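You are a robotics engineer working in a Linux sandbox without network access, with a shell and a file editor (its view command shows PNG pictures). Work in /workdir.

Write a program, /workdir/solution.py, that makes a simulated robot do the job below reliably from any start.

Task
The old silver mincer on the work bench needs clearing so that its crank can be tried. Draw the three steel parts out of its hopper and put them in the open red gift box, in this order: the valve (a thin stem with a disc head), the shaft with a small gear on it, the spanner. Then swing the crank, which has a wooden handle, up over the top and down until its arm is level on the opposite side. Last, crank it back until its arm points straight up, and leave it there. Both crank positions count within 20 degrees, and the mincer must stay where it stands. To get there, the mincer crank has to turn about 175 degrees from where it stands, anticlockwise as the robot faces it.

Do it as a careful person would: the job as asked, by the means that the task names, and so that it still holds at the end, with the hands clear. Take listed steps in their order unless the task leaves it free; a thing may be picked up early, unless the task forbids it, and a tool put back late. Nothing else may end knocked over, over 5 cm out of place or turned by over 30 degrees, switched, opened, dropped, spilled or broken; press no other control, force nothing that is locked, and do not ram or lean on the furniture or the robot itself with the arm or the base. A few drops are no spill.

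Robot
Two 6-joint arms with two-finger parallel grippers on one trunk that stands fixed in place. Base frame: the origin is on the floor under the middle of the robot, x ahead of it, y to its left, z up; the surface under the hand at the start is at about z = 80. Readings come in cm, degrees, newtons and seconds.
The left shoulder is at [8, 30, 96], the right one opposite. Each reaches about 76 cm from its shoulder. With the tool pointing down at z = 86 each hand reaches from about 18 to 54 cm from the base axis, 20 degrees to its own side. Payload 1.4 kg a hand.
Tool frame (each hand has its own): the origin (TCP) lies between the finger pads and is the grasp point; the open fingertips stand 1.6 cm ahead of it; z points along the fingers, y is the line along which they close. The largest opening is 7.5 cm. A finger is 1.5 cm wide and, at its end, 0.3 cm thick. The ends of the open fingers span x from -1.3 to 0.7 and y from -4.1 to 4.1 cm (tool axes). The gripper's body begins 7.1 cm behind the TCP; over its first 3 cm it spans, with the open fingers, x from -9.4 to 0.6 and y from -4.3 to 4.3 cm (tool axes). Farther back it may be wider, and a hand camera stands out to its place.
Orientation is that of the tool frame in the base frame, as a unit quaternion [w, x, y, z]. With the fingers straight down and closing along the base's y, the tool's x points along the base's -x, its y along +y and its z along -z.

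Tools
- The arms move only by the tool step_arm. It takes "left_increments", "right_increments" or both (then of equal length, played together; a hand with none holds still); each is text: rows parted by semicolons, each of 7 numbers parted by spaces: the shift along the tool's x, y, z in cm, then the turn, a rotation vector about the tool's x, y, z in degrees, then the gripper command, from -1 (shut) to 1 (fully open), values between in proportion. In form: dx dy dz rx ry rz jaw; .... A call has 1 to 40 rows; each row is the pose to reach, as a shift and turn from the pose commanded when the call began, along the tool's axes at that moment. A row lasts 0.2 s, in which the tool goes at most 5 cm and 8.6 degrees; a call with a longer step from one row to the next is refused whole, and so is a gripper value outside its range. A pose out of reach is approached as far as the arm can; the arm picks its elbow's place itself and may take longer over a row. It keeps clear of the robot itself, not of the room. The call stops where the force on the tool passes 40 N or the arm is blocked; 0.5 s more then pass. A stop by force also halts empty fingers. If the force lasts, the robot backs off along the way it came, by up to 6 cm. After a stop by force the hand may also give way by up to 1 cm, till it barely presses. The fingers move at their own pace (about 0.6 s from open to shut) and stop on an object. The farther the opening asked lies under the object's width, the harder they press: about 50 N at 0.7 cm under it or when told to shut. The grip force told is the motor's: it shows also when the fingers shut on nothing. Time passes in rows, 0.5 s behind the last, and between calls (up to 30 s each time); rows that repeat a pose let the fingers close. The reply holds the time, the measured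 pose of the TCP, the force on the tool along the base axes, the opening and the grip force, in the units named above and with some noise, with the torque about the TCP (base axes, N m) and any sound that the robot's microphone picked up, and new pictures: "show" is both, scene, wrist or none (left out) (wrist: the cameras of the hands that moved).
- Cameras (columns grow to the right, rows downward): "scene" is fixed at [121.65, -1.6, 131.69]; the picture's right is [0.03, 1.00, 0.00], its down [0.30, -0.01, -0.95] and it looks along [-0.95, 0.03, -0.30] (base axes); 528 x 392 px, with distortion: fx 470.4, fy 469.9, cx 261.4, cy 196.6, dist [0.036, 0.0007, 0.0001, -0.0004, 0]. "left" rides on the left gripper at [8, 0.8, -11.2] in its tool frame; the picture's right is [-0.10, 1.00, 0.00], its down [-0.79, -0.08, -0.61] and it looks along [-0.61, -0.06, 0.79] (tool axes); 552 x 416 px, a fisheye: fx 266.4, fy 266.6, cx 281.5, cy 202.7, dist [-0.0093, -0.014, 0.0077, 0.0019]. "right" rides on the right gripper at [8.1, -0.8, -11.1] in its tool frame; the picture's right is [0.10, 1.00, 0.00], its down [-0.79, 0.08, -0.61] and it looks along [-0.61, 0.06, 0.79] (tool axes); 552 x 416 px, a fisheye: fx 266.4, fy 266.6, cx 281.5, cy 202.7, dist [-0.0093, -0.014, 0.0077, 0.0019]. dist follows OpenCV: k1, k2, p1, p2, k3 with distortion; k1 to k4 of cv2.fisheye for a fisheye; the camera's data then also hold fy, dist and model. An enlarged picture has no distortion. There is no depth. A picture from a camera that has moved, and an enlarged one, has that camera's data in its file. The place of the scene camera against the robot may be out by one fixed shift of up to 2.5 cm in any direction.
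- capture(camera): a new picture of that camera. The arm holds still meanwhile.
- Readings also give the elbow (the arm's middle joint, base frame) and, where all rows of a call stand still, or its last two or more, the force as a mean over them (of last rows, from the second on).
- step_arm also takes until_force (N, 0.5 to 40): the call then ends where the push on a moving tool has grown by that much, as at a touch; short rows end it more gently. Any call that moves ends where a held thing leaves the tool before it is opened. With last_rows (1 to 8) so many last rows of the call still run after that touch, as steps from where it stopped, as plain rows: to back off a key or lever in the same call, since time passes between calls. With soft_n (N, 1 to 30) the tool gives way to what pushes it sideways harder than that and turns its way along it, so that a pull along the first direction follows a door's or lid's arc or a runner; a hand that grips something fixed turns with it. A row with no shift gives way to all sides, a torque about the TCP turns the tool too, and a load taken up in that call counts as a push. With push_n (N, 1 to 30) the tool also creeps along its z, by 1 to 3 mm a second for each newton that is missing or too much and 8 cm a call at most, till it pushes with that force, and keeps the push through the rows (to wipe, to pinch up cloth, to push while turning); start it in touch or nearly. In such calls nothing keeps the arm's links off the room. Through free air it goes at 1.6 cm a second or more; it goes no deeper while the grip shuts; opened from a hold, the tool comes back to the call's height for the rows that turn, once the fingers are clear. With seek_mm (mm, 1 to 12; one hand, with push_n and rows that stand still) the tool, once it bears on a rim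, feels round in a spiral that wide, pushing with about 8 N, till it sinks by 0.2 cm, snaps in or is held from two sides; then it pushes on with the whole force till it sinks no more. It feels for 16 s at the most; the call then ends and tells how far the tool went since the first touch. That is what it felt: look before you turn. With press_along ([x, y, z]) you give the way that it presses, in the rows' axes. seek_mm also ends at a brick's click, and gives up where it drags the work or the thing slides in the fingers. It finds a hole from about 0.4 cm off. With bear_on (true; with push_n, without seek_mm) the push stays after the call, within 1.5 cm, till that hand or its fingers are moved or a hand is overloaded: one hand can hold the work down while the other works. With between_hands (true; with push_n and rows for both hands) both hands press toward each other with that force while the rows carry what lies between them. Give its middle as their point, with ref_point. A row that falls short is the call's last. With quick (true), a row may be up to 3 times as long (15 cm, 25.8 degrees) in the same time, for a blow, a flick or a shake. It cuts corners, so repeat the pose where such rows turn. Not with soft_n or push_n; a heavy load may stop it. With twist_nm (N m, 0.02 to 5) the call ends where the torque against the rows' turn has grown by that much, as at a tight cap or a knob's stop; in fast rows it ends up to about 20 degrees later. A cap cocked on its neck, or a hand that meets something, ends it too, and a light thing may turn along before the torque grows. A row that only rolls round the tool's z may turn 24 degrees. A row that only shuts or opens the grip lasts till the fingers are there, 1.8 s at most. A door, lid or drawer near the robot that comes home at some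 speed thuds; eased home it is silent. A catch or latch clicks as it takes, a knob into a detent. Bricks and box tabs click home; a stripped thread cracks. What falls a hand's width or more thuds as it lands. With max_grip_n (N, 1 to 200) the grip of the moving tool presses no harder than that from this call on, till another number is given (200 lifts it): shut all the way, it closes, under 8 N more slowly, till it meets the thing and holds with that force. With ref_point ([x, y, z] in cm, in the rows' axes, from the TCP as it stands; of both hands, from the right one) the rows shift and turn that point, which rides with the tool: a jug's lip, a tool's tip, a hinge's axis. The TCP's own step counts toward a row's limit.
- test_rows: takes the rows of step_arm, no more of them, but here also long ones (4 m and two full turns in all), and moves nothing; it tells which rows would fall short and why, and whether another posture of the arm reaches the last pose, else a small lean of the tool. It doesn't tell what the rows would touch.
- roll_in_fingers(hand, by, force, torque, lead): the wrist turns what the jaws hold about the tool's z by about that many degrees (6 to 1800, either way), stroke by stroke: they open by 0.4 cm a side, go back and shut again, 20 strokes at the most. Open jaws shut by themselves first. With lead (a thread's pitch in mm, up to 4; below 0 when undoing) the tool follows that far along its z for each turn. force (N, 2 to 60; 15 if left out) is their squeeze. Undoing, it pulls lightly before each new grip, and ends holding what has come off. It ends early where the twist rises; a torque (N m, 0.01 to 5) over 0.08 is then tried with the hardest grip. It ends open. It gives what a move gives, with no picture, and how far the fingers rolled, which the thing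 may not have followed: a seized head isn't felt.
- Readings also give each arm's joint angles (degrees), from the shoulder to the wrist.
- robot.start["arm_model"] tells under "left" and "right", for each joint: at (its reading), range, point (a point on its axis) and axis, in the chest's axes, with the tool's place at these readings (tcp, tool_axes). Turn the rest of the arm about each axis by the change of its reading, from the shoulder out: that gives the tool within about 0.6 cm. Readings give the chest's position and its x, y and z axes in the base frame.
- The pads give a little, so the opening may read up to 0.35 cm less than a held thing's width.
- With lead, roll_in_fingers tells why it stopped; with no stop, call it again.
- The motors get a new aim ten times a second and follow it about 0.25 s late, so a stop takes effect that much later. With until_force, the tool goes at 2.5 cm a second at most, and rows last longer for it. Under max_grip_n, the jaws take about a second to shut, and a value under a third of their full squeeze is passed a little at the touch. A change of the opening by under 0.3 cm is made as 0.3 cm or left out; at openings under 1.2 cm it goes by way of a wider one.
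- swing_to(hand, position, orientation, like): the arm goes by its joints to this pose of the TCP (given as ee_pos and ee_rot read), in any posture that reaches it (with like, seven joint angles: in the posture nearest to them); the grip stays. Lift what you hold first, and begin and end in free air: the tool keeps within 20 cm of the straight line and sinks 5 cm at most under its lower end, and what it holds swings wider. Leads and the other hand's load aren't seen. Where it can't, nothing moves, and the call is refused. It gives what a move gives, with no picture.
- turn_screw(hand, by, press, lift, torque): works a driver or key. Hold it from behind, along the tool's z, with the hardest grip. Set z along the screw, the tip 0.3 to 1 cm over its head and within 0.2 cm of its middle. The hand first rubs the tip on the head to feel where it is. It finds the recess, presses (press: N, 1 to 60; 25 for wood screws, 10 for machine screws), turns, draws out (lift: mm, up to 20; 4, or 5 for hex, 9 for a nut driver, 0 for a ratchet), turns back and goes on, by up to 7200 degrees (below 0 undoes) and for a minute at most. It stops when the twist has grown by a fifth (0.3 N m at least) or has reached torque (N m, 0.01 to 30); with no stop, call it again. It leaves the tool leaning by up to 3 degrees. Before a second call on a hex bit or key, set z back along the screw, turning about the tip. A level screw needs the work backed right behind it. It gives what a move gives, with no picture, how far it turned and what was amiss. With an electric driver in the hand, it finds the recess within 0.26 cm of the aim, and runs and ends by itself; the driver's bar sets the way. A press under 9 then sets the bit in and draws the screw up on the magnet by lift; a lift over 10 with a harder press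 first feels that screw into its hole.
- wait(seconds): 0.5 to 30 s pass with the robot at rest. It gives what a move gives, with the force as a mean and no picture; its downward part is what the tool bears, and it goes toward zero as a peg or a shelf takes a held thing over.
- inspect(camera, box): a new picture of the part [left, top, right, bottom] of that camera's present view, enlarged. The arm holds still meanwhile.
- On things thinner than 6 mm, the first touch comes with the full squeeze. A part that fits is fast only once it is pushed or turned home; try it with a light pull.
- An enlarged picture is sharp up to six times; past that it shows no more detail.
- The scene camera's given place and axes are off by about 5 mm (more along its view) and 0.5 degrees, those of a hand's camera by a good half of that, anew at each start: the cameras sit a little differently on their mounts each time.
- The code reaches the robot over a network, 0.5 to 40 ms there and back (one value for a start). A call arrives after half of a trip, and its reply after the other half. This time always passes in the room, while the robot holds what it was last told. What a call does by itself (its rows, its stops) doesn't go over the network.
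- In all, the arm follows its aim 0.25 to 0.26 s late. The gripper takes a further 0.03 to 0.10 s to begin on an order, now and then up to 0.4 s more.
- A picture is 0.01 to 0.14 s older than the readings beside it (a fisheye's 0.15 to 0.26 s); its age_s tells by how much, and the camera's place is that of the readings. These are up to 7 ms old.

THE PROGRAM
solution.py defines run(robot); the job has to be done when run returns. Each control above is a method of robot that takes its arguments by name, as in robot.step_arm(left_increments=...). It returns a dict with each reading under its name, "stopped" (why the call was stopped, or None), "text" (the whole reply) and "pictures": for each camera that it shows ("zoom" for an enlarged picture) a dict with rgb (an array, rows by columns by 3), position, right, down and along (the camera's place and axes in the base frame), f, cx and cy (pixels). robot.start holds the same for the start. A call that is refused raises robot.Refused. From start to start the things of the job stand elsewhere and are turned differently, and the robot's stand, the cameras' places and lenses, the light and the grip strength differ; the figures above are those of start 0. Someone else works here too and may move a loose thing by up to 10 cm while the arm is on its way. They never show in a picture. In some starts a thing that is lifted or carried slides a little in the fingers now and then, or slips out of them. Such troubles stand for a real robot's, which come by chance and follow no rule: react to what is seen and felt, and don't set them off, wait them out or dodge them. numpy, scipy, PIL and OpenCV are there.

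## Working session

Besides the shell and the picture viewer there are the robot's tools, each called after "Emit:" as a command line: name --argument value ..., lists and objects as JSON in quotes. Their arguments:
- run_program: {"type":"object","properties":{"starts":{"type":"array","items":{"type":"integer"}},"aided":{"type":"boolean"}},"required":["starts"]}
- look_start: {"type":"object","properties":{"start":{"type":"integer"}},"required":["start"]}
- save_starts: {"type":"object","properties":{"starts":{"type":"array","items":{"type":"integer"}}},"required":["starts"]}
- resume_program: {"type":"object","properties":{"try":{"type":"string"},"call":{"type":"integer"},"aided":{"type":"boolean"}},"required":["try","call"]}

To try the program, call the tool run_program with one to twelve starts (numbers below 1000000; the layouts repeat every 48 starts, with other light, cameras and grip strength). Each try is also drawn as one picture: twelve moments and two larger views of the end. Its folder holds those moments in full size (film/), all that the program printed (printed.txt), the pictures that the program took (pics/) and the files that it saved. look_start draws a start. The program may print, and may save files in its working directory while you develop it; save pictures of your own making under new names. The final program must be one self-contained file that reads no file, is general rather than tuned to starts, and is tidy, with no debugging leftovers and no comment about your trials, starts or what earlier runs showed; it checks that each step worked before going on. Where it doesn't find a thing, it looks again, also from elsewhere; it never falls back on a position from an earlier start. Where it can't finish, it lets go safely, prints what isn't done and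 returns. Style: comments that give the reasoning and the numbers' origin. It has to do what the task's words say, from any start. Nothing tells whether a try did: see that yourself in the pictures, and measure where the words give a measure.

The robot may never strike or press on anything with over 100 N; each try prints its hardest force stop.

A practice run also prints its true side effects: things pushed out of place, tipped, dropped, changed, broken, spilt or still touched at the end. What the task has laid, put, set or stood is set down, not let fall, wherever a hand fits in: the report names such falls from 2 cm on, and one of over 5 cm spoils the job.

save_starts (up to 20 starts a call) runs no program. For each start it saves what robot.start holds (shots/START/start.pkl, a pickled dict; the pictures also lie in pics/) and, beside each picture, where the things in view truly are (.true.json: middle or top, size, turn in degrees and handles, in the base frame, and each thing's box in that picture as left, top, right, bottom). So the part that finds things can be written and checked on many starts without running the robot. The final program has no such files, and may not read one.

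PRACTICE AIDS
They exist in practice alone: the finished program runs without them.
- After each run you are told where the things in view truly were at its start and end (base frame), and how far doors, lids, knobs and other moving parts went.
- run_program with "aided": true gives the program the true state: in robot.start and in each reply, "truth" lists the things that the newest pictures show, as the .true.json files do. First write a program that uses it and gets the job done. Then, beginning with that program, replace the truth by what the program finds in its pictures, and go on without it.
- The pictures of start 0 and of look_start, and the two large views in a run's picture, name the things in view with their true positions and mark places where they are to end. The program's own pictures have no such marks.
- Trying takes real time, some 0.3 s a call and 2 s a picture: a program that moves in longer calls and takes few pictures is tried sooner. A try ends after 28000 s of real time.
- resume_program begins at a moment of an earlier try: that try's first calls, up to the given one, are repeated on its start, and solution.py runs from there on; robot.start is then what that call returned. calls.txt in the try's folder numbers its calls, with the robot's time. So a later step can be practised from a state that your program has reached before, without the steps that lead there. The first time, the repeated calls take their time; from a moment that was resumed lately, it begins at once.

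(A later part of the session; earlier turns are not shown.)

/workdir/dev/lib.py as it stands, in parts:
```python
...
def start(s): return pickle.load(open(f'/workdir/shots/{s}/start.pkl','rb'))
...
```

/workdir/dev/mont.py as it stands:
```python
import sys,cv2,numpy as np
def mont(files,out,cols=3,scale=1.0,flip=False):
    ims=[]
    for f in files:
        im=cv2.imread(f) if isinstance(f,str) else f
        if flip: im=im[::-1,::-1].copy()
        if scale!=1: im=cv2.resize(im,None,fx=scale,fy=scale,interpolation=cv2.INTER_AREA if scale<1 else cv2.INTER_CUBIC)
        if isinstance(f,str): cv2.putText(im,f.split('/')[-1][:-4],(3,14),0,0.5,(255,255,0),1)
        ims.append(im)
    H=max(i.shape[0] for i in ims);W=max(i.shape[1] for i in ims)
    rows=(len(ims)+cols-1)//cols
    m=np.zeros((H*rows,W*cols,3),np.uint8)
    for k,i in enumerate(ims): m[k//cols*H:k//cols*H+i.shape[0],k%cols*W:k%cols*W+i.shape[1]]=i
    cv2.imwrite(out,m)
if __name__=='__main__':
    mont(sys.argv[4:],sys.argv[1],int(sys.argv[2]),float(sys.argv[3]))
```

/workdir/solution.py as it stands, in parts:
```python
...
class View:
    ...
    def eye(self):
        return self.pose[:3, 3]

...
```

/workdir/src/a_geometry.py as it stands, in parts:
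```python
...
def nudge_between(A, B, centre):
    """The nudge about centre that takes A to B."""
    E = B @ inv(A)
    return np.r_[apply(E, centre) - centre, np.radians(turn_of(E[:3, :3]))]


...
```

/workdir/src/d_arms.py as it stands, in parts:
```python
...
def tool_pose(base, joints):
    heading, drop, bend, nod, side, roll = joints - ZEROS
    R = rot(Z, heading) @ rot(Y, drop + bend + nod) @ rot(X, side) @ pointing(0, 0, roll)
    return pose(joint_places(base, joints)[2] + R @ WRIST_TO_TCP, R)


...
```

```bash
cd /workdir && python dev/sm.py 017 && for r in 017_start0 017_start2029 017_start55; do echo == $r; awk '/^> draw/{c=0;p=1} p&&c<16{print substr($0,1,190);c++}' runs/$r/log.txt | grep -v "fit\|move left" | head -50; done
```

```text
== 017_start0
   34.0 move left draw [ 65.72  14.02 106.22] err [-0.74 -1.25 -3.69] 6.3 slack 6.8
   35.0 move left draw [ 64.85  12.2  102.19] err [0.53 0.72 2.42] 4.0 slack 5.7
   35.0 TROUBLE in draw Trouble('the valve sticks in the hopper')
   56.2 TROUBLE in draw Trouble("the valve isn't where it was in the hopper")
   84.7 TROUBLE in search_hopper Trouble("the valve can't be reached in the hopper")
   84.7 TROUBLE in find_part Trouble("the valve can't be reached in the hopper")
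   184.4 NOTE find_part ('valve at [34.76 52.46 81.  ] axis [-0.07  0.99  0.14]', 'bench')
   200.8 TROUBLE in pick_up Trouble('the left hand has missed the valve')
   222.2 NOTE find_part ('valve at [34.78 52.53 81.  ] axis [-0.07  0.99  0.13]', 'bench')
   235.8 TROUBLE in pick_up Trouble('the left hand has missed the valve')
   281.0 NOTE find_part ('valve at [34.84 34.1  81.02] axis [-0.08  0.99  0.14]', 'bench')
   298.2 TROUBLE in pick_up Trouble('the left hand has missed the valve')
    find_crank 5.5 5.1 5.3 5.2 5.3 4.9 | search_floor False
    see_seated 15(#30 chi4)
    search_part 30(#56 chi8) 30(#59 chi0) 21(#65 chi2) 26(#74 chi1) 29(#77 chi1) 21(#80 chi3) 28(#83 chi1) 18(#86 chi1) 32(#92 chi1) 29(#131 chi0)
== 017_start2029
   34.4 move left draw [ 64.32   9.92 106.31] err [-0.87 -1.26 -3.62] 6.1 slack 6.3
   35.5 move left draw [ 63.48   8.1  102.28] err [0.34 0.6  1.88] 2.7 slack 5.2
   35.5 TROUBLE in draw Trouble('the valve sticks in the hopper')
   70.1 STOP stopped in row 1 (left hand): the held thing left the tool; the commanded pose is now the measured one [ 63.84   9.72 105.88]
   70.1 TROUBLE in draw Trouble('stopped in row 1 (left hand): the held thing left the tool; the commanded pose is now the measured one')
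   159.9 NOTE find_part ('valve at [ 47.03 -41.45  81.95] axis [-0.52  0.84  0.12]', 'laid')
   246.9 move left draw [ 61.95   7.53 105.22] err [-0.45 -0.26 -4.02] 6.1 slack 5.8
   248.0 TROUBLE in draw Trouble('the spanner sticks in the hopper')
   286.2 move left draw [ 62.04   7.78 105.35] err [-0.46 -0.33 -4.05] 6.3 slack 5.8
   287.2 TROUBLE in draw Trouble('the spanner sticks in the hopper')
   326.1 move left draw [ 61.83   7.85 105.3 ] err [-0.49 -0.34 -3.94] 5.9 slack 5.6
   326.9 TROUBLE in draw Trouble('the spanner sticks in the hopper')
   363.5 move left draw [ 61.86   7.9  105.12] err [-0.42 -0.3  -3.97] 6.2 slack 5.6
   364.4 TROUBLE in draw Trouble('the spanner sticks in the hopper')
   402.0 move left draw [ 61.91   8.06 105.47] err [-0.55 -0.37 -4.08] 6.3 slack 5.8
   403.0 TROUBLE in draw Trouble('the spanner sticks in the hopper')
   439.3 move left draw [ 61.96   8.02 105.15] err [-0.55 -0.25 -3.95] 6.1 slack 5.7
   440.3 TROUBLE in draw Trouble('the spanner sticks in the hopper')
    find_crank 5.4 5.1 4.8 3.4 3.5 3.0 2.3 1.6 | search_floor True True | laying 0.86 0.84 | descend 0.3 0.2 | see_near_end 0.002
    see_mincer 32(#141 chi1) 32(#155 chi2)
    search_part 28(#44 chi0) 20(#50 chi0) 24(#53 chi1) 31(#59 chi0) 29(#62 chi0) 18(#71 chi0)
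== 017_start55
   36.4 move left draw [ 69.35   5.27 106.61] err [-0.79 -1.14 -3.69] 5.6 slack 7.0
   37.3 move left draw [ 68.56   3.46 102.56] err [0.35 0.7  1.68] 2.6 slack 6.2
   37.3 TROUBLE in draw Trouble('the valve sticks in the hopper')
   145.7 move left draw [ 64.05  -3.74 105.77] err [-0.01  0.27 -1.63] 2.2 slack 7.1
   147.2 move left draw [ 64.43  -2.68 101.41] err [-0.12 -0.52  2.25] 3.0 slack 6.1
   147.2 TROUBLE in draw Trouble('the shaft sticks in the hopper')
   153.2 HEARD ['heard: thud, thud']
   171.4 TROUBLE in draw Trouble("the shaft isn't where it was in the hopper")
   201.1 NOTE find_part ('shaft at [54.73 12.41 81.27] axis [-0.35 -0.94 -0.  ]', 'bench')
   208.1 TROUBLE in pick_up Trouble("the shaft isn't seen from close by")
   232.4 NOTE find_part ('shaft at [54.89 12.34 81.27] axis [-0.35 -0.94  0.  ]', 'bench')
   239.4 TROUBLE in pick_up Trouble("the shaft isn't seen from close by")
   273.6 NOTE find_part ('shaft at [54.39 12.45 81.24] axis [-0.34 -0.94 -0.01]', 'bench')
   280.6 TROUBLE in pick_up Trouble("the shaft isn't seen from close by")
   309.4 NOTE find_part ('shaft at [54.4  12.49 81.21] axis [-0.34 -0.94 -0.01]', 'bench')
   334.9 move right show_part [ 52.39  -2.88 108.07] err [ 0.33  0.14 -2.4 ] 3.8 slack 6.5
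   384.8 STOP stopped in row 14 (left hand): the held thing left the tool; the commanded pose is now the measured one [ 67.04   2.78 104.34]
   384.8 TROUBLE in draw Trouble('stopped in row 14 (left hand): the held thing left the tool; the commanded pose is now the measured one')
   425.7 move left draw [ 67.17   3.01 105.61] err [-0.28 -0.2  -3.76] 5.4 slack 6.6
   426.7 move left draw [ 66.93   2.35 101.17] err [0.22 0.12 2.08] 3.1 slack 5.6
   426.7 TROUBLE in draw Trouble('the spanner sticks in the hopper')
    find_crank 5.3 5.2 4.3 4.3 4.3 4.3 3.9 4.4 3.5 4.8 48.6 90.3 | laying 0.77 0.75 0.75 0.66 0.67 0.71 0.68 | descend 0.2 0.3 -0.7 0.0 -0.0 0.3 | see_near_end 0.001 0.003 0.002 | search_floor False False False | swing 55>50.3 97>95.3 138>138.0 183>183.0 133>139.5 95>95.3 87>87.4 | push_crank 180.7 90.1
    see_mincer 32(#68 chi2) 32(#246 chi3)
    see_seated 11(#77 chi8)
    see_loose 29(#93 chi2) 30(#106 chi2) 29(#125 chi3) 31(#141 chi4)
    see_near_end 30(#148 chi2)
    search_part 24(#88 chi3) 23(#117 chi2) 24(#136 chi1) 31(#159 chi1)
== 017_start0
> draw valve
      21.8 l n9 p [ 57.67  16.01 102.55] w 7.52/7.5 g 0 F [-7.   1.6  1.7] lead [-0.16  1.06 -0.93 -0.61  0.15 -0.5 ]  
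      22.5 l n1 p [ 57.94  15.74 102.24] w 7.52/7.5 g 0 F [-3.1  1.1  1.7] lead [-0.29  0.81 -0.79 -0.52  0.21 -0.29]  
      24.4 l n2 p [ 62.09  13.71 102.32] w 7.52/7.5 g 0 F [-7.5  2.1  0.1] lead [-0.23  1.14 -0.91  0.07  0.36  0.14]  
      26.8 l n5 p [ 64.78  12.25 102.34] w 7.52/7.5 g 0 F [-5.7  2.7  0.2] lead [-0.16  0.9  -0.69  0.19  0.38  0.24]  
      30.3 l n1 p [ 64.85  12.2  102.19] w 3.32/0.0 g 12 F [-2.7  0.3  1.3] lead [-0.12  0.65 -0.45  0.01  0.38  0.07]  
      34.0 l n16 p [ 64.98  12.77 102.53] w 3.32/0.0 g 12 F [-1.3 -2.  -4.8] lead [ 1.17 -2.12 -1.48 -3.29  0.98 -0.23]  
      35.0 l n2 p [ 65.38  12.92 104.62] w 3.32/0.0 g 13 F [3.8 0.1 1.5] lead [-0.24  0.64  0.95  0.54  0.61 -0.18]  
> draw valve
      54.8 l n9 p [ 58.09  15.03 102.42] w 7.52/7.5 g 0 F [-2.1  0.8  2.5] lead [-0.18  1.1  -0.58  0.93  0.49 -0.07]  
      55.5 l n1 p [ 58.12  15.24 102.56] w 7.52/7.5 g 0 F [ 3.4 -1.9 -3.4] lead [ 0.1  -0.02  0.39  0.45 -0.07 -0.17]  
      56.2 l n1 p [ 57.72  15.16 102.33] w 7.52/7.5 g 0 F [ 4.6  0.1 -1.6] lead [ 0.18 -0.22  0.61  0.45 -0.05 -0.08]  
TROUBLE in draw Trouble("the valve isn't where it was in the hopper")
> survey
      57.8 l n1 p [ 57.71  14.7  102.08] w 7.52/7.5 g 0 F [ 4.1  0.9 -1.1] lead [ 0.25 -0.17  0.55  0.42 -0.26 -0.08]  
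      61.9 l n18 p [ 35.74  30.13 107.83] w 7.52/7.5 g 0 F [-3.7 -2.5 -6.1] lead [ 0.18  1.71 -2.28  2.22  0.71  0.62]  
      62.6 l n1 p [ 35.74  30.13 107.84] w 7.52/7.5 g 0 F [-1.7 -2.  -2.6] lead [ 0.17  1.7  -2.25  2.19  0.76  0.5 ]  
      63.4 r n1 p [ 40.   -30.08 108.24] w 7.52/7.5 g 0 F [-2.5  0.5 -2.2] lead [ 0.25 -0.04  0.02  0.39 -0.31  0.22]  
      66.1 r n11 p [ 35.92 -41.89 107.94] w 7.52/7.5 g 0 F [ 4.1 -1.3  4.8] lead [-0.1  -0.04 -0.08 -0.02  0.22 -0.24]  
      66.8 r n1 p [ 35.88 -41.9  107.85] w 7.52/7.5 g 0 F [ 1.2 -0.2  3.1] lead [ 0.02 -0.02 -0.23 -0.03  0.11 -0.28]  
      68.2 l n4 p [ 39.77  21.88 105.04] w 7.52/7.5 g 0 F [1.8 0.1 3.4] lead [ 0.25  1.49 -0.79  1.54 -0.77  0.57]  
== 017_start2029
> draw valve
      22.8 l n10 p [ 57.34  10.99 102.56] w 7.51/7.5 g 0 F [-4.9  1.7  0.9] lead [-0.19  0.68 -0.79 -0.16  0.24 -0.04]  
      24.6 l n2 p [ 61.33   9.1  102.52] w 7.51/7.5 g 0 F [-5.3  3.4  2.6] lead [-0.29  0.64 -0.42  0.38  0.53  0.22]  
      26.9 l n4 p [ 63.46   8.09 102.39] w 7.51/7.5 g 0 F [-6.   1.6  0.3] lead [-0.26  0.49 -0.54  0.93  0.54  0.19]  
      30.7 l n1 p [ 63.48   8.1  102.28] w 3.37/0.0 g 14 F [-2.1  0.3  0.4] lead [-0.2   0.51 -0.34  0.2   0.25  0.05]  
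      34.4 l n16 p [ 63.45   8.67 102.69] w 3.37/0.0 g 14 F [-1.  -2.2 -6.2] lead [ 1.07 -2.29 -1.49 -2.53  1.21 -0.43]  
      35.5 l n2 p [ 63.82   8.7  104.16] w 3.35/0.0 g 14 F [ 2.6 -0.7  2.1] lead [-0.24  0.6   0.64 -0.43  0.73 -0.48]  
> draw valve
      55.7 l n10 p [ 56.6   11.61 103.04] w 7.45/7.5 g 0 F [-5.9  2.3  2.1] lead [-0.29  0.17 -0.44  0.92  0.39 -0.02]  
      56.5 l n1 p [ 56.47  11.42 103.06] w 7.45/7.5 g 0 F [ 1.7  0.3 -1.6] lead [-0.24 -0.87  0.39  0.9  -0.16 -0.08]  
      57.2 l n1 p [ 56.11  11.32 102.5 ] w 7.45/7.5 g 0 F [ 3.6 -1.2 -3.3] lead [-0.02 -1.1   0.56  1.31 -0.46 -0.15]  
      59.1 l n2 p [ 61.17   9.42 103.04] w 7.45/7.5 g 0 F [-6.6  3.2  1.9] lead [-0.09  0.64 -0.31  1.34  0.11 -0.11]  
      59.8 l n1 p [ 61.17   9.31 102.44] w 7.45/7.5 g 0 F [ 0.  -0.4  3.5] lead [-0.07  0.28  0.91  0.48 -0.28  0.3 ]  
      62.1 l n4 p [ 63.35   8.36 102.77] w 7.45/7.5 g 0 F [-5.9  1.9 -0.5] lead [-0.25  0.42 -0.39  1.89  0.59 -0.08]  
      62.9 l n1 p [ 63.28   8.28 102.34] w 7.45/7.5 g 0 F [-0.1  0.5  2.8] lead [-0.19  0.38  0.68  1.19  0.28 -0.55]  
      66.4 l n1 p [ 63.2    8.17 102.24] w 3.40/0.0 g 8 F [-1.6  0.4  1.5] lead [-0.03  0.42  0.56  1.03 -0.   -0.05]  
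> draw shaft
     162.5 l n10 p [ 51.08   5.08 101.77] w 7.51/7.5 g 0 F [-5.1  3.6  2. ] lead [-0.24  1.02 -0.92 -0.16 -0.2   0.02]  
     163.2 l n1 p [ 51.16   4.93 101.37] w 7.51/7.5 g 0 F [-3.9  2.3  0.6] lead [-0.32  0.95 -0.67  0.09  0.27 -0.17]  
     165.4 l n2 p [ 56.37   2.88 101.56] w 7.51/7.5 g 0 F [-5.3  2.8  1.4] lead [ 0.13  0.67 -0.62  1.01 -0.25  0.11]  
     167.7 l n4 p [ 58.74   1.91 101.51] w 7.51/7.5 g 0 F [-5.   2.6  0.7] lead [ 0.1   0.74 -0.81  1.23 -0.27  0.04]  
     172.8 l n1 p [ 58.8    1.91 101.32] w 0.77/0.0 g 35 F [-2.3  0.2  0.6] lead [ 0.09  0.65 -0.39  0.17 -0.27 -0.13]  
     176.6 l n16 p [ 58.46   1.01 104.33] w 0.79/0.0 g 35 F [ 0.8  0.2 -4.3] lead [-0.35 -1.24 -0.85 -0.39  0.48  0.04]  
     177.3 l n1 p [ 58.47   1.01 104.32] w 0.79/0.0 g 35 F [ 1.5  0.3 -3.2] lead [-0.35 -1.26 -0.84 -0.38  0.49  0.04]  
> draw spanner
     230.5 l n7 p [ 54.71  10.16 101.86] w 7.49/7.5 g 0 F [-5.8  2.9  1.5] lead [-0.54  0.56 -0.45 -0.07  0.94  0.44]  
     231.3 l n1 p [ 54.65  10.12 101.03] w 7.49/7.5 g 0 F [-0.3 -1.  -2.4] lead [-0.54  0.44  0.65  0.19  0.62  0.17]  
     233.3 l n2 p [ 59.47   7.7  101.23] w 7.49/7.5 g 0 F [-6.7  4.   0.3] lead [-0.28  0.71 -0.44  0.53  0.29 -0.4 ]  
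     234.0 l n1 p [ 59.54   7.78 100.75] w 7.49/7.5 g 0 F [ 1.2 -0.4  1.2] lead [-0.01  0.43  0.64  0.44 -0.26 -0.2 ]  
     236.2 l n4 p [ 61.76   6.92 101.14] w 7.49/7.5 g 0 F [-6.8  3.   1.6] lead [-0.31  0.72 -0.15 -0.01  0.41  0.12]  
     237.0 l n1 p [ 61.74   6.89 101.  ] w 7.49/7.5 g 0 F [ 0.1 -0.4  2.9] lead [-0.3   0.68  0.72 -0.41  0.46  0.17]  
     237.7 l n1 p [ 61.59   6.95 100.55] w 7.49/7.5 g 0 F [0.9 0.8 1.5] lead [-0.29  0.64  0.34  0.46  0.43  0.2 ]  
     238.5 l n1 p [ 61.68   6.96 100.65] w 7.49/7.5 g 0 F [-4.3  2.7  0.7] lead [-0.35  0.64 -0.39  0.21  0.48  0.21]  
     239.2 l n1 p [ 61.69   6.91 100.74] w 7.49/7.5 g 0 F [-2.4  1.9  0.2] lead [-0.24  0.66 -0.34 -0.73  0.28  0.1 ]  
> draw spanner
     268.3 l n10 p [ 54.88  10.08 102.14] w 7.51/7.5 g 0 F [-5.   2.9  1.1] lead [-0.38  0.71 -0.6   1.14  0.47 -0.02]  
     269.0 l n1 p [ 54.89  10.08 101.83] w 7.51/7.5 g 0 F [ 0.5 -1.   0.1] lead [ 0.11  0.56  0.26  1.13 -0.38 -0.14]  
     269.8 l n1 p [ 54.45  10.27 100.93] w 7.51/7.5 g 0 F [ 3.3 -1.5 -1.3] lead [ 0.1  -0.33  0.29  1.36 -0.11 -0.14]  
     271.8 l n2 p [ 59.6    7.91 101.6 ] w 7.51/7.5 g 0 F [-3.9  2.6 -0.7] lead [-0.19  1.01 -0.68  1.73  0.47 -0.28]  
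     272.6 l n1 p [ 59.68   8.12 101.11] w 7.51/7.5 g 0 F [ 1.8 -1.   1.5] lead [-0.    0.76  0.34  1.27  0.35 -0.24]  
     274.8 l n4 p [ 61.77   7.11 101.13] w 7.51/7.5 g 0 F [-7.5  4.  -0.2] lead [-0.35  1.09 -0.51  1.3   0.72 -0.24]  
     275.5 l n1 p [ 61.85   7.11 100.72] w 7.51/7.5 g 0 F [ 2.8 -1.   0.4] lead [-0.24  0.74  0.5   0.79  0.43  0.24]  
     276.3 l n1 p [ 61.8    7.07 100.75] w 7.51/7.5 g 0 F [ 3.6 -1.4 -1.3] lead [-0.18 -0.54  0.68  0.89 -0.22  0.41]  
     277.0 l n1 p [ 61.79   7.23 100.73] w 7.51/7.5 g 0 F [ 6.3 -1.9 -1.8] lead [-0.11 -0.71  0.65  0.96 -0.23  0.26]  
> draw spanner
     307.2 l n10 p [ 54.76   9.89 101.84] w 7.47/7.5 g 0 F [-5.   3.1  1.6] lead [-0.2   1.13 -0.92  0.92  0.16 -0.22]  
     308.0 l n1 p [ 54.85   9.9  101.76] w 7.47/7.5 g 0 F [ 0.1 -0.2  1.7] lead [ 0.04  0.81 -0.04  1.53  0.2  -0.22]  
     308.8 l n1 p [ 54.57  10.25 100.82] w 7.47/7.5 g 0 F [ 3.  -0.8 -0.7] lead [ 0.22 -0.18  0.08  2.12  0.11 -0.17]  
     310.9 l n2 p [ 59.63   7.95 101.71] w 7.47/7.5 g 0 F [-4.7  3.1  1.6] lead [-0.11  1.21 -0.57  1.73  0.14 -0.4 ]  
     311.6 l n1 p [ 59.58   7.98 101.03] w 7.47/7.5 g 0 F [-0.4  0.7 -1. ] lead [ 0.24  0.86  0.39  1.24 -0.01 -0.13]  
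== 017_start55
> draw valve
      23.2 l n13 p [ 62.54   5.47 102.56] w 7.50/7.5 g 0 F [-8.7  4.1  0.3] lead [ 0.06  0.72 -0.38 -0.74 -0.13 -0.26]  
      23.9 l n1 p [ 62.66   5.63 102.21] w 7.50/7.5 g 0 F [-1.6 -0.1  3.3] lead [ 0.18  0.35  0.64 -0.34 -0.03 -0.03]  
      25.8 l n2 p [ 66.46   4.19 102.6 ] w 7.50/7.5 g 0 F [-9.7  3.8  0.4] lead [ 0.11  0.66 -0.39  0.32  0.14  0.19]  
      27.9 l n4 p [ 68.44   3.66 102.53] w 7.50/7.5 g 0 F [-6.6  2.3  0.1] lead [-0.06  0.92 -0.7   0.17 -0.2   0.45]  
      28.7 l n1 p [ 68.56   3.54 102.41] w 7.50/7.5 g 0 F [-7.8  3.3 -0.5] lead [-0.23  0.76 -0.71 -0.23 -0.16  0.5 ]  
      29.4 l n1 p [ 68.52   3.5  102.39] w 7.50/7.5 g 0 F [-3.4  1.6 -1.9] lead [-0.29 -0.55 -0.33 -0.58  0.17  0.31]  
      32.9 l n1 p [ 68.56   3.46 102.56] w 3.36/0.0 g 14 F [-2.2  1.  -0.9] lead [-0.3  -0.59 -0.13 -0.42  0.35  0.03]  
      36.4 l n15 p [ 68.57   4.13 102.92] w 3.36/0.0 g 15 F [ 1.6 -2.7 -4.1] lead [ 1.15 -2.27 -1.69 -2.56  0.98 -0.03]  
> draw valve
      59.1 l n12 p [ 61.6    6.36 102.4 ] w 7.44/7.5 g 0 F [-2.7  0.8  1.5] lead [-0.24  0.22 -0.1   0.65  0.39 -0.3 ]  
      59.8 l n1 p [ 61.42   6.49 101.94] w 7.44/7.5 g 0 F [ 5.3 -1.8 -1.4] lead [ 0.11 -1.22  0.76  0.33 -0.42 -0.32]  
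      60.5 l n1 p [ 61.24   6.62 102.56] w 7.44/7.5 g 0 F [ 3.8 -1.6 -1.9] lead [ 0.04 -1.24  0.84  0.45 -0.22 -0.26]  
      62.4 l n2 p [ 65.99   4.66 102.83] w 7.44/7.5 g 0 F [-9.2  3.5 -0.1] lead [-0.33  0.56 -0.02  1.01  0.57  0.02]  
      63.1 l n1 p [ 66.05   4.63 102.43] w 7.44/7.5 g 0 F [ 4.  -0.8  1.7] lead [-0.31  0.3   1.    0.35  0.51  0.12]  
      65.3 l n4 p [ 67.89   3.54 102.81] w 7.44/7.5 g 0 F [-9.9  4.2  1.1] lead [-0.1   0.84 -0.49  1.23  0.09 -0.22]  
      66.0 l n1 p [ 68.11   3.61 102.43] w 7.44/7.5 g 0 F [-3.5  1.3 -1. ] lead [ 0.11  0.58 -0.37  1.39 -0.37 -0.18]  
      66.7 l n1 p [ 67.96   3.4  102.4 ] w 7.44/7.5 g 0 F [ 7.7 -2.9 -0.6] lead [ 0.21 -0.84  0.8   0.82 -0.14 -0.22]  
      67.4 l n1 p [ 68.1    3.62 102.47] w 7.44/7.5 g 0 F [ 3.3 -0.7 -2.3] lead [ 0.24 -1.03  0.94  0.18  0.11  0.27]  
> draw shaft
     131.0 l n8 p [ 57.35   0.74 102.13] w 7.50/7.5 g 0 F [-5.8  5.3  0.3] lead [-0.23  0.21 -0.19  0.8   0.18  0.09]  
     131.7 l n1 p [ 56.97   0.38 101.84] w 7.50/7.5 g 0 F [ 2.5 -2.1  0.5] lead [-0.17 -0.88  0.81  0.72 -0.2  -0.37]  
     132.4 l n1 p [ 56.74   0.48 101.3 ] w 7.50/7.5 g 0 F [ 3.4 -2.5 -1.2] lead [-0.13 -1.03  0.69  1.05 -0.14 -0.44]  
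     134.4 l n2 p [ 61.7   -1.63 101.52] w 7.50/7.5 g 0 F [-6.9  3.4  0.8] lead [ 0.16  0.81 -0.96  1.81 -0.24 -0.67]  
     136.9 l n5 p [ 64.4   -2.66 101.41] w 7.50/7.5 g 0 F [-7.2  3.2 -1.4] lead [ 0.11  0.68 -0.52  1.24 -0.02 -0.45]  
     142.0 l n1 p [ 64.43  -2.68 101.41] w 0.78/0.0 g 37 F [-2.9  1.3  0.2] lead [ 0.14  0.59 -0.36  1.16 -0.13 -0.53]  
     145.7 l n16 p [ 64.04  -3.47 104.14] w 0.78/0.0 g 36 F [-0.3  1.3 -3.6] lead [-0.31 -1.44 -1.37  0.7   0.37 -0.38]  
> draw shaft
     170.0 l n13 p [ 57.18   0.37 101.07] w 7.48/7.5 g 0 F [-4.1  3.9  0.1] lead [-0.09  0.49 -0.94  1.01 -0.49  0.07]  
     170.7 l n1 p [ 57.25   0.45 101.16] w 7.48/7.5 g 0 F [ 3.5 -3.4 -0.9] lead [-0.01 -0.77  0.01  0.83  0.05 -0.3 ]  
     171.4 l n1 p [ 57.17   0.33 101.56] w 7.48/7.5 g 0 F [ 5.7 -3.7 -3.6] lead [-0.02 -1.14  0.36  1.09  0.36 -0.44]  
TROUBLE in draw Trouble("the shaft isn't where it was in the hopper")
> survey
     173.2 l n1 p [ 57.37   0.36 101.41] w 7.48/7.5 g 0 F [ 3.6 -2.5 -1.1] lead [-0.04 -1.14  0.38  0.98  0.27 -0.48]  
     177.4 l n18 p [ 35.46  29.84 107.64] w 7.48/7.5 g 0 F [-3.7 -1.9 -5.3] lead [ 0.29  1.13 -2.24  1.96 -0.1   0.44]  
     178.1 l n1 p [ 35.45  29.84 107.71] w 7.48/7.5 g 0 F [-1.2 -1.6 -3.4] lead [ 0.29  1.1  -2.06  1.81 -0.1   0.44]  
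     178.8 r n1 p [ 39.94 -30.   108.27] w 7.50/7.5 g 0 F [-2.1 -0.8 -1.8] lead [ 0.01  0.46 -0.53  0.47 -0.34  0.17]  
     181.5 r n11 p [ 36.04 -42.09 108.22] w 7.50/7.5 g 0 F [1.3 0.2 1. ] lead [-0.15 -0.6   1.29 -1.14  0.22 -0.27]  
     182.2 r n1 p [ 36.03 -42.1  108.22] w 7.50/7.5 g 0 F [2.9 0.  1.9] lead [-0.15 -0.58  1.28 -1.14  0.27 -0.38]  
     184.2 l n7 p [ 43.85  13.04 104.92] w 7.48/7.5 g 0 F [-5.4  1.6 -3.2] lead [-0.13  0.75 -1.54  1.36 -0.04  0.11]  
> draw spanner
     375.7 l n7 p [ 60.45   5.42 101.69] w 7.48/7.5 g 0 F [-7.   3.4  0. ] lead [-0.3   0.25 -0.88  1.42  0.54 -0.32]  
     376.4 l n1 p [ 60.16   5.35 101.04] w 7.48/7.5 g 0 F [ 4.6 -1.8 -1.8] lead [-0.28 -0.88  0.02  1.68  0.33 -0.28]  
     378.5 l n2 p [ 64.78   3.42 101.25] w 7.48/7.5 g 0 F [-9.9  5.  -0.1] lead [-0.41  0.6  -0.63  1.08  0.5  -0.27]  
     380.7 l n4 p [ 66.88   2.35 101.09] w 7.48/7.5 g 0 F [-9.8  6.6  0.7] lead [-0.45  0.72 -1.24  1.77  0.89 -0.11]  
     384.8 l n1 p [ 66.88   2.29 100.86] w 2.36/0.0 g 14 F [-2.6  2.9  0.4] lead [-0.24  0.62 -0.89  0.8   0.23 -0.17]  
STOP stopped in row 14 (left hand): the held thing left the tool; the commanded pose is now the measured one [ 67.04   2.78 104.34]
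TROUBLE in draw Trouble('stopped in row 14 (left hand): the held thing left the tool; the commanded pose is now the measured one')
> survey
> draw spanner
```

View /workdir/runs/017_start0/film.png

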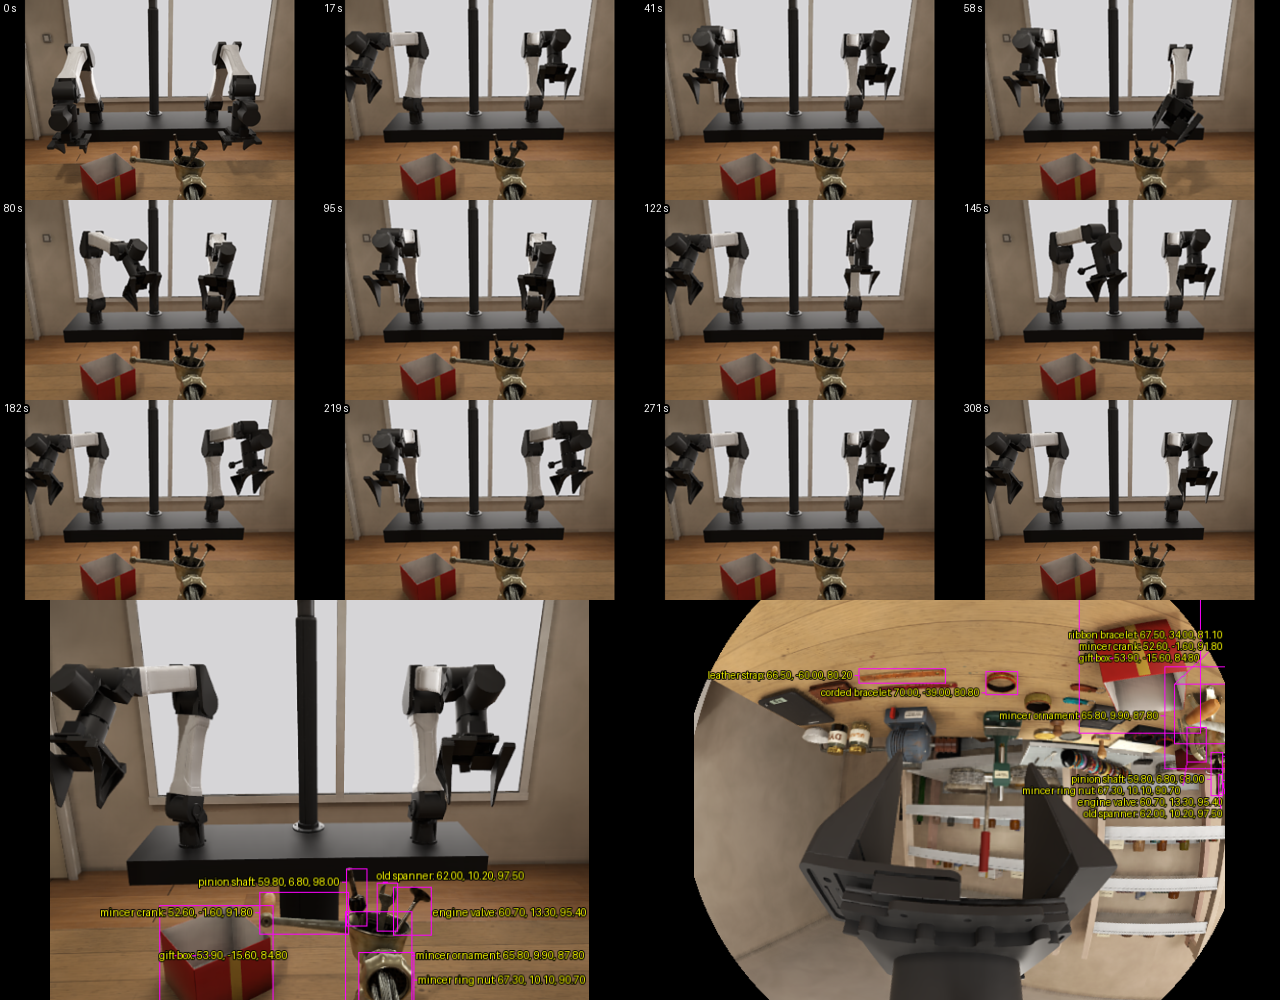

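```bash
cd /workdir && cat dev/lib.py; grep -n "max_grip" runs/017_start2029/calls.txt | cut -c1-160 | head -12; sed -n 1,3p runs/017_start2029/calls.txt | cut -c1-300; sed -n '/def draw/,/def laying/p' src_016/*.py | head -50; for r in runs/016_*; do echo $r; grep -A14 "^> draw\|^draw" $r/log.txt | head -0; done; grep -n "" runs/016_start2029/log.txt | sed -n 1,60p | cut -c1-170
```

```text
"""load the sources for offline tests"""
import sys,glob,os,pickle,json
sys.path.insert(0,'/workdir/dev')
from mont import mont
_g={'__name__':'offline'}
for f in sorted(glob.glob('/workdir/src/[a-y]_*.py')): exec(compile(open(f).read(),f,'exec'),_g)
_src=open('/workdir/src/z_debug.py').read()
exec(_src[_src.index('def overlay'):_src.index('_fit = fit')]+_src[_src.index('def truth'):],_g)
globals().update({k:v for k,v in _g.items() if not k.startswith('__')})
np.set_printoptions(suppress=True,precision=2,linewidth=170)
def start(s): return pickle.load(open(f'/workdir/shots/{s}/start.pkl','rb'))
def things(s):
    out={}
    for x in json.load(open(f'/workdir/shots/{s}/pics/000_scene.true.json'))['things']:
        if x['name']!='gift box' or x['size'][2]>5: out[x['name']]=x
    return out
def loadview(f):
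    d=pickle.load(open(f,'rb')); v=View.__new__(View); v.__dict__.update(d['view'],maps={}); d['view']=v; return d
class Fake:
    def __init__(s,n): s.start=start(n)
1 1.4 s step_arm
2 4.8 s step_arm
3 5.5 s step_arm
    def draw(self, part):
        arm = self.left
        self.track(part, lambda: self.mincer() @ part.seat @ pose(-4 * Z), pose(4 * Z), [0.05, 0.1, 0.15], [2, 1, 1])
        for back in (8, 2.5):
            arm.move(backed(self.part_pose() @ left_hold(part), back), within=0.3)
            if not self.see_seated(part):
                raise Trouble("the %s isn't found in the hopper" % part.name)
        hold = self.part_pose() @ left_hold(part)
        arm.move(hold, step=0.7, within=0.15)
        arm.grip(0)
        if not arm.holds(part.head_width):
            raise Trouble("the %s isn't gripped" % part.name)
        arm.laden = True
        self.track(part, lambda: arm.pose, inv(left_hold(part)), [0.3, 0.05, 0.3], [1, 8, 2])
        hold = arm.pose
        arm.follow(line(hold, hold @ pose([-4.5, 0, 0]), 0.3) + line(hold @ pose([-4.5, 0, 0]), hold @ pose([-11, 0, 0]), 0.7))
        self.seated.remove(part)
        self.belief.loosen("mincer", [0.2, 0.2, 0, 1])
        arm.move(backed(hold @ pose([-11, 0, 0]), 8))

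    def see_part(self, arm, others=(), **options):
        view = arm.look(apply(self.part_pose(), self.part.shape.corners), 2.5)
        for other in others:
            tips = Shape(finger_pieces(other.width, FINGER[:4]))
            roots = Shape([block((-12, -9, -9), (1, 9, -3.6))] + PALM + CAMERA)
            arm.sight(view, tips, lambda: other.pose, 0 * Z, [(roots, other.pose), (self.part.shape, self.part_pose())])
        return arm.sight(view, self.part.shape, self.part_pose, 0 * Z, [other.screen() for other in others], **options)

    def laying(self, part, held, width):
runs/016_start1022
runs/016_start2029
runs/016_start3041
runs/016_start55
runs/016_start69
runs/016_start70
runs/016_start78
runs/016_start84
runs/016_start87
runs/016_start92
1:  fit 1 calibrate_camera q 0.76 n 86 score 50 d [ 0.5  -0.17 -0.27] [ 0.22  0.01 -0.06] chi 5.0 (0.4s)
2:  fit 2 calibrate_camera q 0.71 n 71 score 40 d [-0.12 -0.06  0.17] [ 0.03 -0.01  0.01] chi 0.6 (0.5s)
3:       2.2 l n5 p [ 37.71  29.91 100.66] w 7.51/7.5 g 0 F [-2.4 -0.4 -2.9] lead [ 0.13 -0.85 -0.26 -0.05 -0.11  0.13]  
4:  move left run [ 37.82  29.95 100.62] err [-0.11 -0.04  0.04] 0.5 slack 0.4
5:       3.8 r n5 p [ 37.7  -29.93 100.62] w 7.51/7.5 g 0 F [ 2.5  0.2 -1.3] lead [-0.16 -1.05  0.17 -0.28  0.11 -0.16]  
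6:  move right run [ 37.74 -29.99 100.51] err [-0.04  0.06  0.11] 0.5 slack 0.4
7:       6.0 l n8 p [ 40.06  16.89 109.79] w 7.51/7.5 g 0 F [ 5.1 -0.4  4.3] lead [ 0.19 -0.49  0.14 -0.16 -0.33  0.37]  
8:  move left find_mincer [ 40.  17. 110.] err [ 0.06 -0.11 -0.21] 0.3 slack 4.4
9:  fit 4 find_mincer q 0.34 n 267 score 49 d [-4.16 -0.97  1.51] [-0.69 -1.92 -0.39] chi 1.3 (1.1s)
10:  fit 5 see_mincer q 0.33 n 270 score 48 d [-0.1   0.06  1.39] [-0.42 -1.51  0.13] chi 0.2 (0.3s)
11:       8.7 l n4 p [ 47.56  14.2  104.8 ] w 7.51/7.5 g 0 F [ 2.8 -1.2  3.6] lead [ 0.25  0.16  0.83 -0.71 -0.38  0.16]  
12:  move left find_mincer [ 47.48  14.22 104.7 ] err [ 0.08 -0.02  0.1 ] 0.2 slack 8.4
13:  fit 7 see_mincer q 0.42 n 546 score 147 d [-0.14  0.34  0.28] [-0.91 -1.01 -0.26] chi 1.6 (0.8s)
14:      11.4 r n6 p [ 40.06 -29.93 107.93] w 7.51/7.5 g 0 F [-0.8  0.8 -0.2] lead [-0.33 -0.63  0.71 -0.61  0.46  0.03]  
15:  move right find_box [ 40. -30. 108.] err [ 0.06  0.07 -0.07] 0.1 slack 3.4
16:  fit 9 see_box q 0.68 n 174 score 90 d [ 1.    0.13 -0.76] [-1.04  0.28 -9.27] chi 3.4 (0.4s)
17:  fit 11 see_mincer q 0.35 n 208 score 42 d [-0.14  1.14  0.14] [0.27 0.55 1.38] chi 1.3 (0.5s)
18:[  0.27   0.09  -0.16   2.38   0.81  -0.41  -0.17  -1.11  -0.38   0.88   0.61   0.22   0.06   0.07   0.04   0.08   0.09   0.07  -0.09  -0.06  -0.02   0.02   0.05   0.0
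19:  55.17   5.42  90.69   0.7   52.23 -40.57  79.98  30.72   5.7    0.     0.     0.     0.     0.     0.  ]
20:hold 0.0 0.8723472745159477
21:      15.6 l n9 p [ 56.8   11.23 102.41] w 7.51/7.5 g 0 F [-0.2  1.   2.6] lead [-0.36  0.45  0.13  0.06  0.71 -0.07]  
22:  move left draw [ 56.92  11.1  102.29] err [-0.12  0.13  0.12] 0.6 slack 4.5
23:  fit 13 see_mincer q 0.46 n 626 score 193 d [-0.3  -0.14  0.26] [-1.37 -1.36  0.66] chi 6.4 (0.8s)
24:  fit 14 see_seated q 0.52 n 102 score 38 d [-0.02 -0.    0.05] [ 0.3  -0.38  0.1 ] chi 0.2 (0.0s)
25:      17.4 l n2 p [ 61.33   8.86 102.66] w 7.51/7.5 g 0 F [-6.5  2.4  0.9] lead [-0.32  0.78 -0.3  -0.01  0.63 -0.26]  
26:      18.2 l n1 p [ 61.41   8.85 102.1 ] w 7.51/7.5 g 0 F [ 3.8 -1.9  3.1] lead [-0.19  0.45  0.75 -0.77  0.23 -0.27]  
27:  move left draw [ 61.32   8.97 102.29] err [ 0.1  -0.12 -0.19] 0.4 slack 4.8
28:  fit 16 see_mincer q 0.42 n 596 score 163 d [-0.11  0.04  0.08] [-0.27 -0.23  0.44] chi 1.2 (0.8s)
29:  fit 17 see_seated q 0.57 n 82 score 35 d [ 0.03 -0.03  0.03] [ 0.22  0.11 -0.08] chi 0.1 (0.0s)
30:      20.6 l n4 p [ 63.46   7.97 102.49] w 7.51/7.5 g 0 F [-4.8  2.3  0. ] lead [-0.25  0.7  -0.64  0.66  0.38 -0.29]  
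31:      21.3 l n1 p [ 63.56   7.94 102.23] w 7.51/7.5 g 0 F [-6.4  1.9  1.9] lead [-0.28  0.45 -0.45  0.71  0.64 -0.27]  
32:  move left draw [ 63.5    7.96 102.3 ] err [ 0.07 -0.02 -0.07] 0.2 slack 5.2
33:      22.9 l n1 p [ 63.58   7.93 102.15] w 3.31/0.0 g 56 F [-3.9  2.2  0.4] lead [-0.19  0.49 -0.27  0.07  0.33 -0.4 ]  
34:      29.0 l n25 p [ 65.49  12.07 111.55] w 3.31/0.0 g 56 F [-0.3  0.1 -2.6] lead [ 0.25 -0.96 -0.61 -0.19  0.29 -0.42]  
35:      30.2 l n3 p [ 58.48  15.62 111.66] w 3.31/0.0 g 56 F [ 6.1 -1.5  0.4] lead [ 0.31 -1.11  0.41 -0.8  -0.41  0.05]  
36:  move left draw [ 58.38  15.66 112.06] err [ 0.1  -0.03 -0.41] 0.5 slack 7.2
37:      31.9 l n6 p [ 48.17   3.04 111.97] w 3.31/0.0 g 56 F [ 5.9 -1.8  1. ] lead [-0.09 -1.11  0.54 -0.91 -0.36  0.08]  
38:  move left hand_over [ 48.08   3.05 112.19] err [ 0.09 -0.01 -0.22] 0.5 slack 7.0
39:  fit 19 see_part q 0.62 n 197 score 85 d [ 1.74 -0.94  0.19] [ -5.61 -12.2    6.66] chi 14.4 (1.5s)
40:      33.5 r n1 p [ 39.09 -29.82 108.67] w 4.50/4.5 g 0 F [2.4 0.9 2.1] lead [-0.13 -0.53  0.56 -0.44  0.13  0.13]  
41:      36.8 r n14 p [ 42.81  -6.55 107.1 ] w 4.50/4.5 g 0 F [ 0.6 -0.2  1.6] lead [ 0.32  0.24  0.87 -1.25  0.17 -0.08]  
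42:  move right hand_over [ 42.79  -6.49 107.24] err [ 0.03 -0.05 -0.14] 0.4 slack 4.4
43:      37.8 r n2 p [ 45.21  -3.39 107.7 ] w 4.50/4.5 g 0 F [-4.4 -3.2 -0.5] lead [ 0.36  0.32 -0.5  -0.39 -0.62 -0.12]  
44:  move right hand_over [ 45.24  -3.34 107.48] err [-0.03 -0.05  0.22] 0.7 slack 5.1
45:  fit 21 see_part q 0.46 n 166 score 49 d [ 0.81 -0.9   0.06] [ 0.64  1.28 -1.28] chi 3.7 (1.3s)
46:  fit 22 see_part q 0.63 n 187 score 72 d [-0.82  0.72 -0.27] [ 1.56  2.37 -1.55] chi 35.1 (0.2s)
47:      39.3 r n1 p [ 46.07  -1.19 107.01] w 4.50/4.5 g 0 F [-5.7 -2.4 -0.8] lead [ 0.15  0.24 -0.56  0.53 -0.26  0.32]  
48:  move right hand_over [ 46.03  -1.16 107.08] err [ 0.03 -0.03 -0.07] 0.3 slack 5.2
49:  fit 24 see_part q 0.63 n 163 score 65 d [ 0.03 -0.2  -0.07] [-0.49  1.2  -4.21] chi 27.0 (0.5s)
50:  fit 25 see_part q 0.55 n 204 score 78 d [-0.18  0.14 -0.12] [ 0.93  0.12 -0.25] chi 5.8 (0.1s)
51:  fit 27 see_part q 0.50 n 143 score 44 d [ 0.51 -0.63  0.04] [-0.56 -0.3  -1.47] chi 11.7 (0.6s)
52:  fit 28 see_part q 0.62 n 187 score 86 d [-0.21  0.19 -0.02] [ 0.1   0.74 -0.24] chi 5.8 (0.2s)
53:held [ 0.98  0.41  0.17  0.08 -0.2   0.01]
54:      42.1 r n4 p [ 48.12   0.84 107.2 ] w 4.50/4.5 g 0 F [-4.5 -2.3 -0.1] lead [ 0.2   0.48 -0.28 -0.12  0.24  0.68]  
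55:      42.9 r n1 p [ 48.03   1.05 107.01] w 4.50/4.5 g 0 F [-0.5 -0.3  2.1] lead [ 0.1   0.34  0.72 -1.04  0.23  0.55]  
56:      43.6 r n1 p [ 47.98   0.99 107.18] w 4.50/4.5 g 0 F [2.3 0.6 1.5] lead [ 0.16 -0.56  0.49 -0.38  0.13 -0.15]  
57:  move right hand_over [ 48.03   0.96 107.14] err [-0.05  0.03  0.04] 0.4 slack 5.3
58:      44.8 r n1 p [ 47.99   0.95 107.18] w 0.47/0.0 g 56 F [1.9 0.8 0.1] lead [ 0.12 -0.54  0.33 -0.11  0.42 -0.22]  
59:      45.7 l n1 p [ 48.57   2.84 111.7 ] w 5.90/5.9 g 0 F [ 1.9 -1.1 -0.2] lead [-0.05 -1.06  0.54 -1.01 -0.12  0.02]  
60:      47.1 l n4 p [ 44.25   7.06 112.23] w 5.90/5.9 g 0 F [ 3.5 -1.7  0.2] lead [ 0.3  -0.63  0.46  0.55 -0.42 -0.01]  
```

```bash
cd /workdir && awk '$2>20 && $2<37 || $2>165&&$2<178 || $2>236&&$2<249' runs/017_start2029/calls.txt; echo; awk '$2>70 && $2<100' runs/016_start2029/calls.txt; grep -n "w 0.7[0-9]/0.0" runs/016_start2029/log.txt | head -4 | cut -c1-170
cat > dev/k1.py <<'E'
from lib import *
import re
# regress joint stiffness: F = (J^-T K lead)[:3]
rows=[]
for f in glob.glob('/workdir/runs/017*/v*.pkl'): pass
base=np.array([6,30,96])
def jac(base,q):
    T=tool_pose(base,q); J=[]
    for i in range(6):
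        d=np.zeros(6); d[i]=0.01
        J.append(nudge_between(T,tool_pose(base,q+d),T[:3,3])/np.radians(0.01)*[.01,.01,.01,1,1,1])
    return np.array(J).T
E
```

```text
16 22.8 s step_arm
17 22.8 s inspect
18 24.6 s step_arm
19 24.7 s inspect
20 26.9 s step_arm
21 30.7 s step_arm
22 34.4 s step_arm
23 35.5 s step_arm
24 36.4 s step_arm
112 165.4 s step_arm
113 165.4 s inspect
114 167.7 s step_arm
115 172.8 s step_arm
116 176.6 s step_arm
117 177.3 s step_arm
167 236.2 s step_arm
168 237.0 s step_arm
169 237.7 s step_arm
170 238.5 s step_arm
171 239.2 s step_arm
172 243.4 s step_arm
173 246.9 s step_arm
174 248.0 s step_arm
175 248.9 s step_arm

56 71.5 s step_arm
57 71.6 s capture
58 72.5 s step_arm
59 74.1 s step_arm
60 74.1 s capture
61 75.8 s step_arm
62 78.6 s step_arm
63 79.3 s step_arm
64 79.4 s inspect
65 81.4 s step_arm
66 81.4 s inspect
67 83.6 s step_arm
68 84.8 s step_arm
69 91.0 s step_arm
70 92.6 s step_arm
71 94.7 s step_arm
72 95.7 s step_arm
73 96.4 s step_arm
74 96.5 s inspect
75 97.9 s step_arm
118:      84.8 l n1 p [ 59.52   1.65 101.2 ] w 0.77/0.0 g 56 F [-3.8  1.5  0.2] lead [ 0.15  0.47 -0.44  0.46 -0.19  0.09]  
119:      91.0 l n26 p [ 58.57   1.54 101.6 ] w 0.77/0.0 g 56 F [ 0.   0.2 -1.5] lead [0. 0. 0. 0. 0. 0.] stopped in row 26 (left hand): the arm was blocked; the commande
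142:      92.6 l n5 p [ 49.91   2.73 102.18] w 0.77/0.0 g 56 F [  5.9  -3.  -12.2] lead [ -0.31  -4.49  -2.49 -10.18   1.78   1.45]  
144:      94.7 l n8 p [ 47.71   2.65 117.41] w 0.76/0.0 g 56 F [ 2.4 -2.4 -0.9] lead [0.11 0.91 0.24 8.17 0.14 1.86]  
```

```bash
cd /workdir && cat > dev/x_head.py <<'E'
import numpy as np
from scipy.spatial.transform import Rotation
np.set_printoptions(suppress=True, precision=2, linewidth=200)
def P(r):
    w,x,y,z=r['left_ee_rot']; T=np.eye(4); T[:3,:3]=Rotation.from_quat([x,y,z,w]).as_matrix(); T[:3,3]=r['left_ee_pos']; return T
class Ex:
    def __init__(s,robot): s.r=robot; s.T0=P(robot.start); s.q0=np.array(robot.start['left_joint angles']); s.show('start',robot.start)
    def show(s,tag,r):
        E=np.linalg.inv(s.T0)@P(r); R=s.T0[:3,:3]
        print(tag,'%.1f'%r['clock'],'p',E[:3,3],'r',np.degrees(Rotation.from_matrix(E[:3,:3]).as_rotvec()).round(1),'F',(R.T@r['left_wrist_force']).round(1),'M',R.T@r['left_torque'],'dq',(np.array(r['left_joint angles'])-s.q0).round(1),'w',r['left_width'],r['left_grasp_force'],r.get('stopped') or '')
    def go(s,tag,rows,**kw):
        r=s.r.step_arm(left_increments=';'.join(' '.join('%.3f'%v for v in row) for row in rows),**kw); s.show(tag,r); return r
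E
cat dev/x_head.py - > solution.py <<'E'
def run(robot):
    e=Ex(robot)
    for k in range(1,15):
        r=e.go('%.1f'%(k*.7),[[-.35,0,0,0,0,0,-1],[-.7,0,0,0,0,0,-1]])
    print(r['text'])
E
```

```text
(no output)
```

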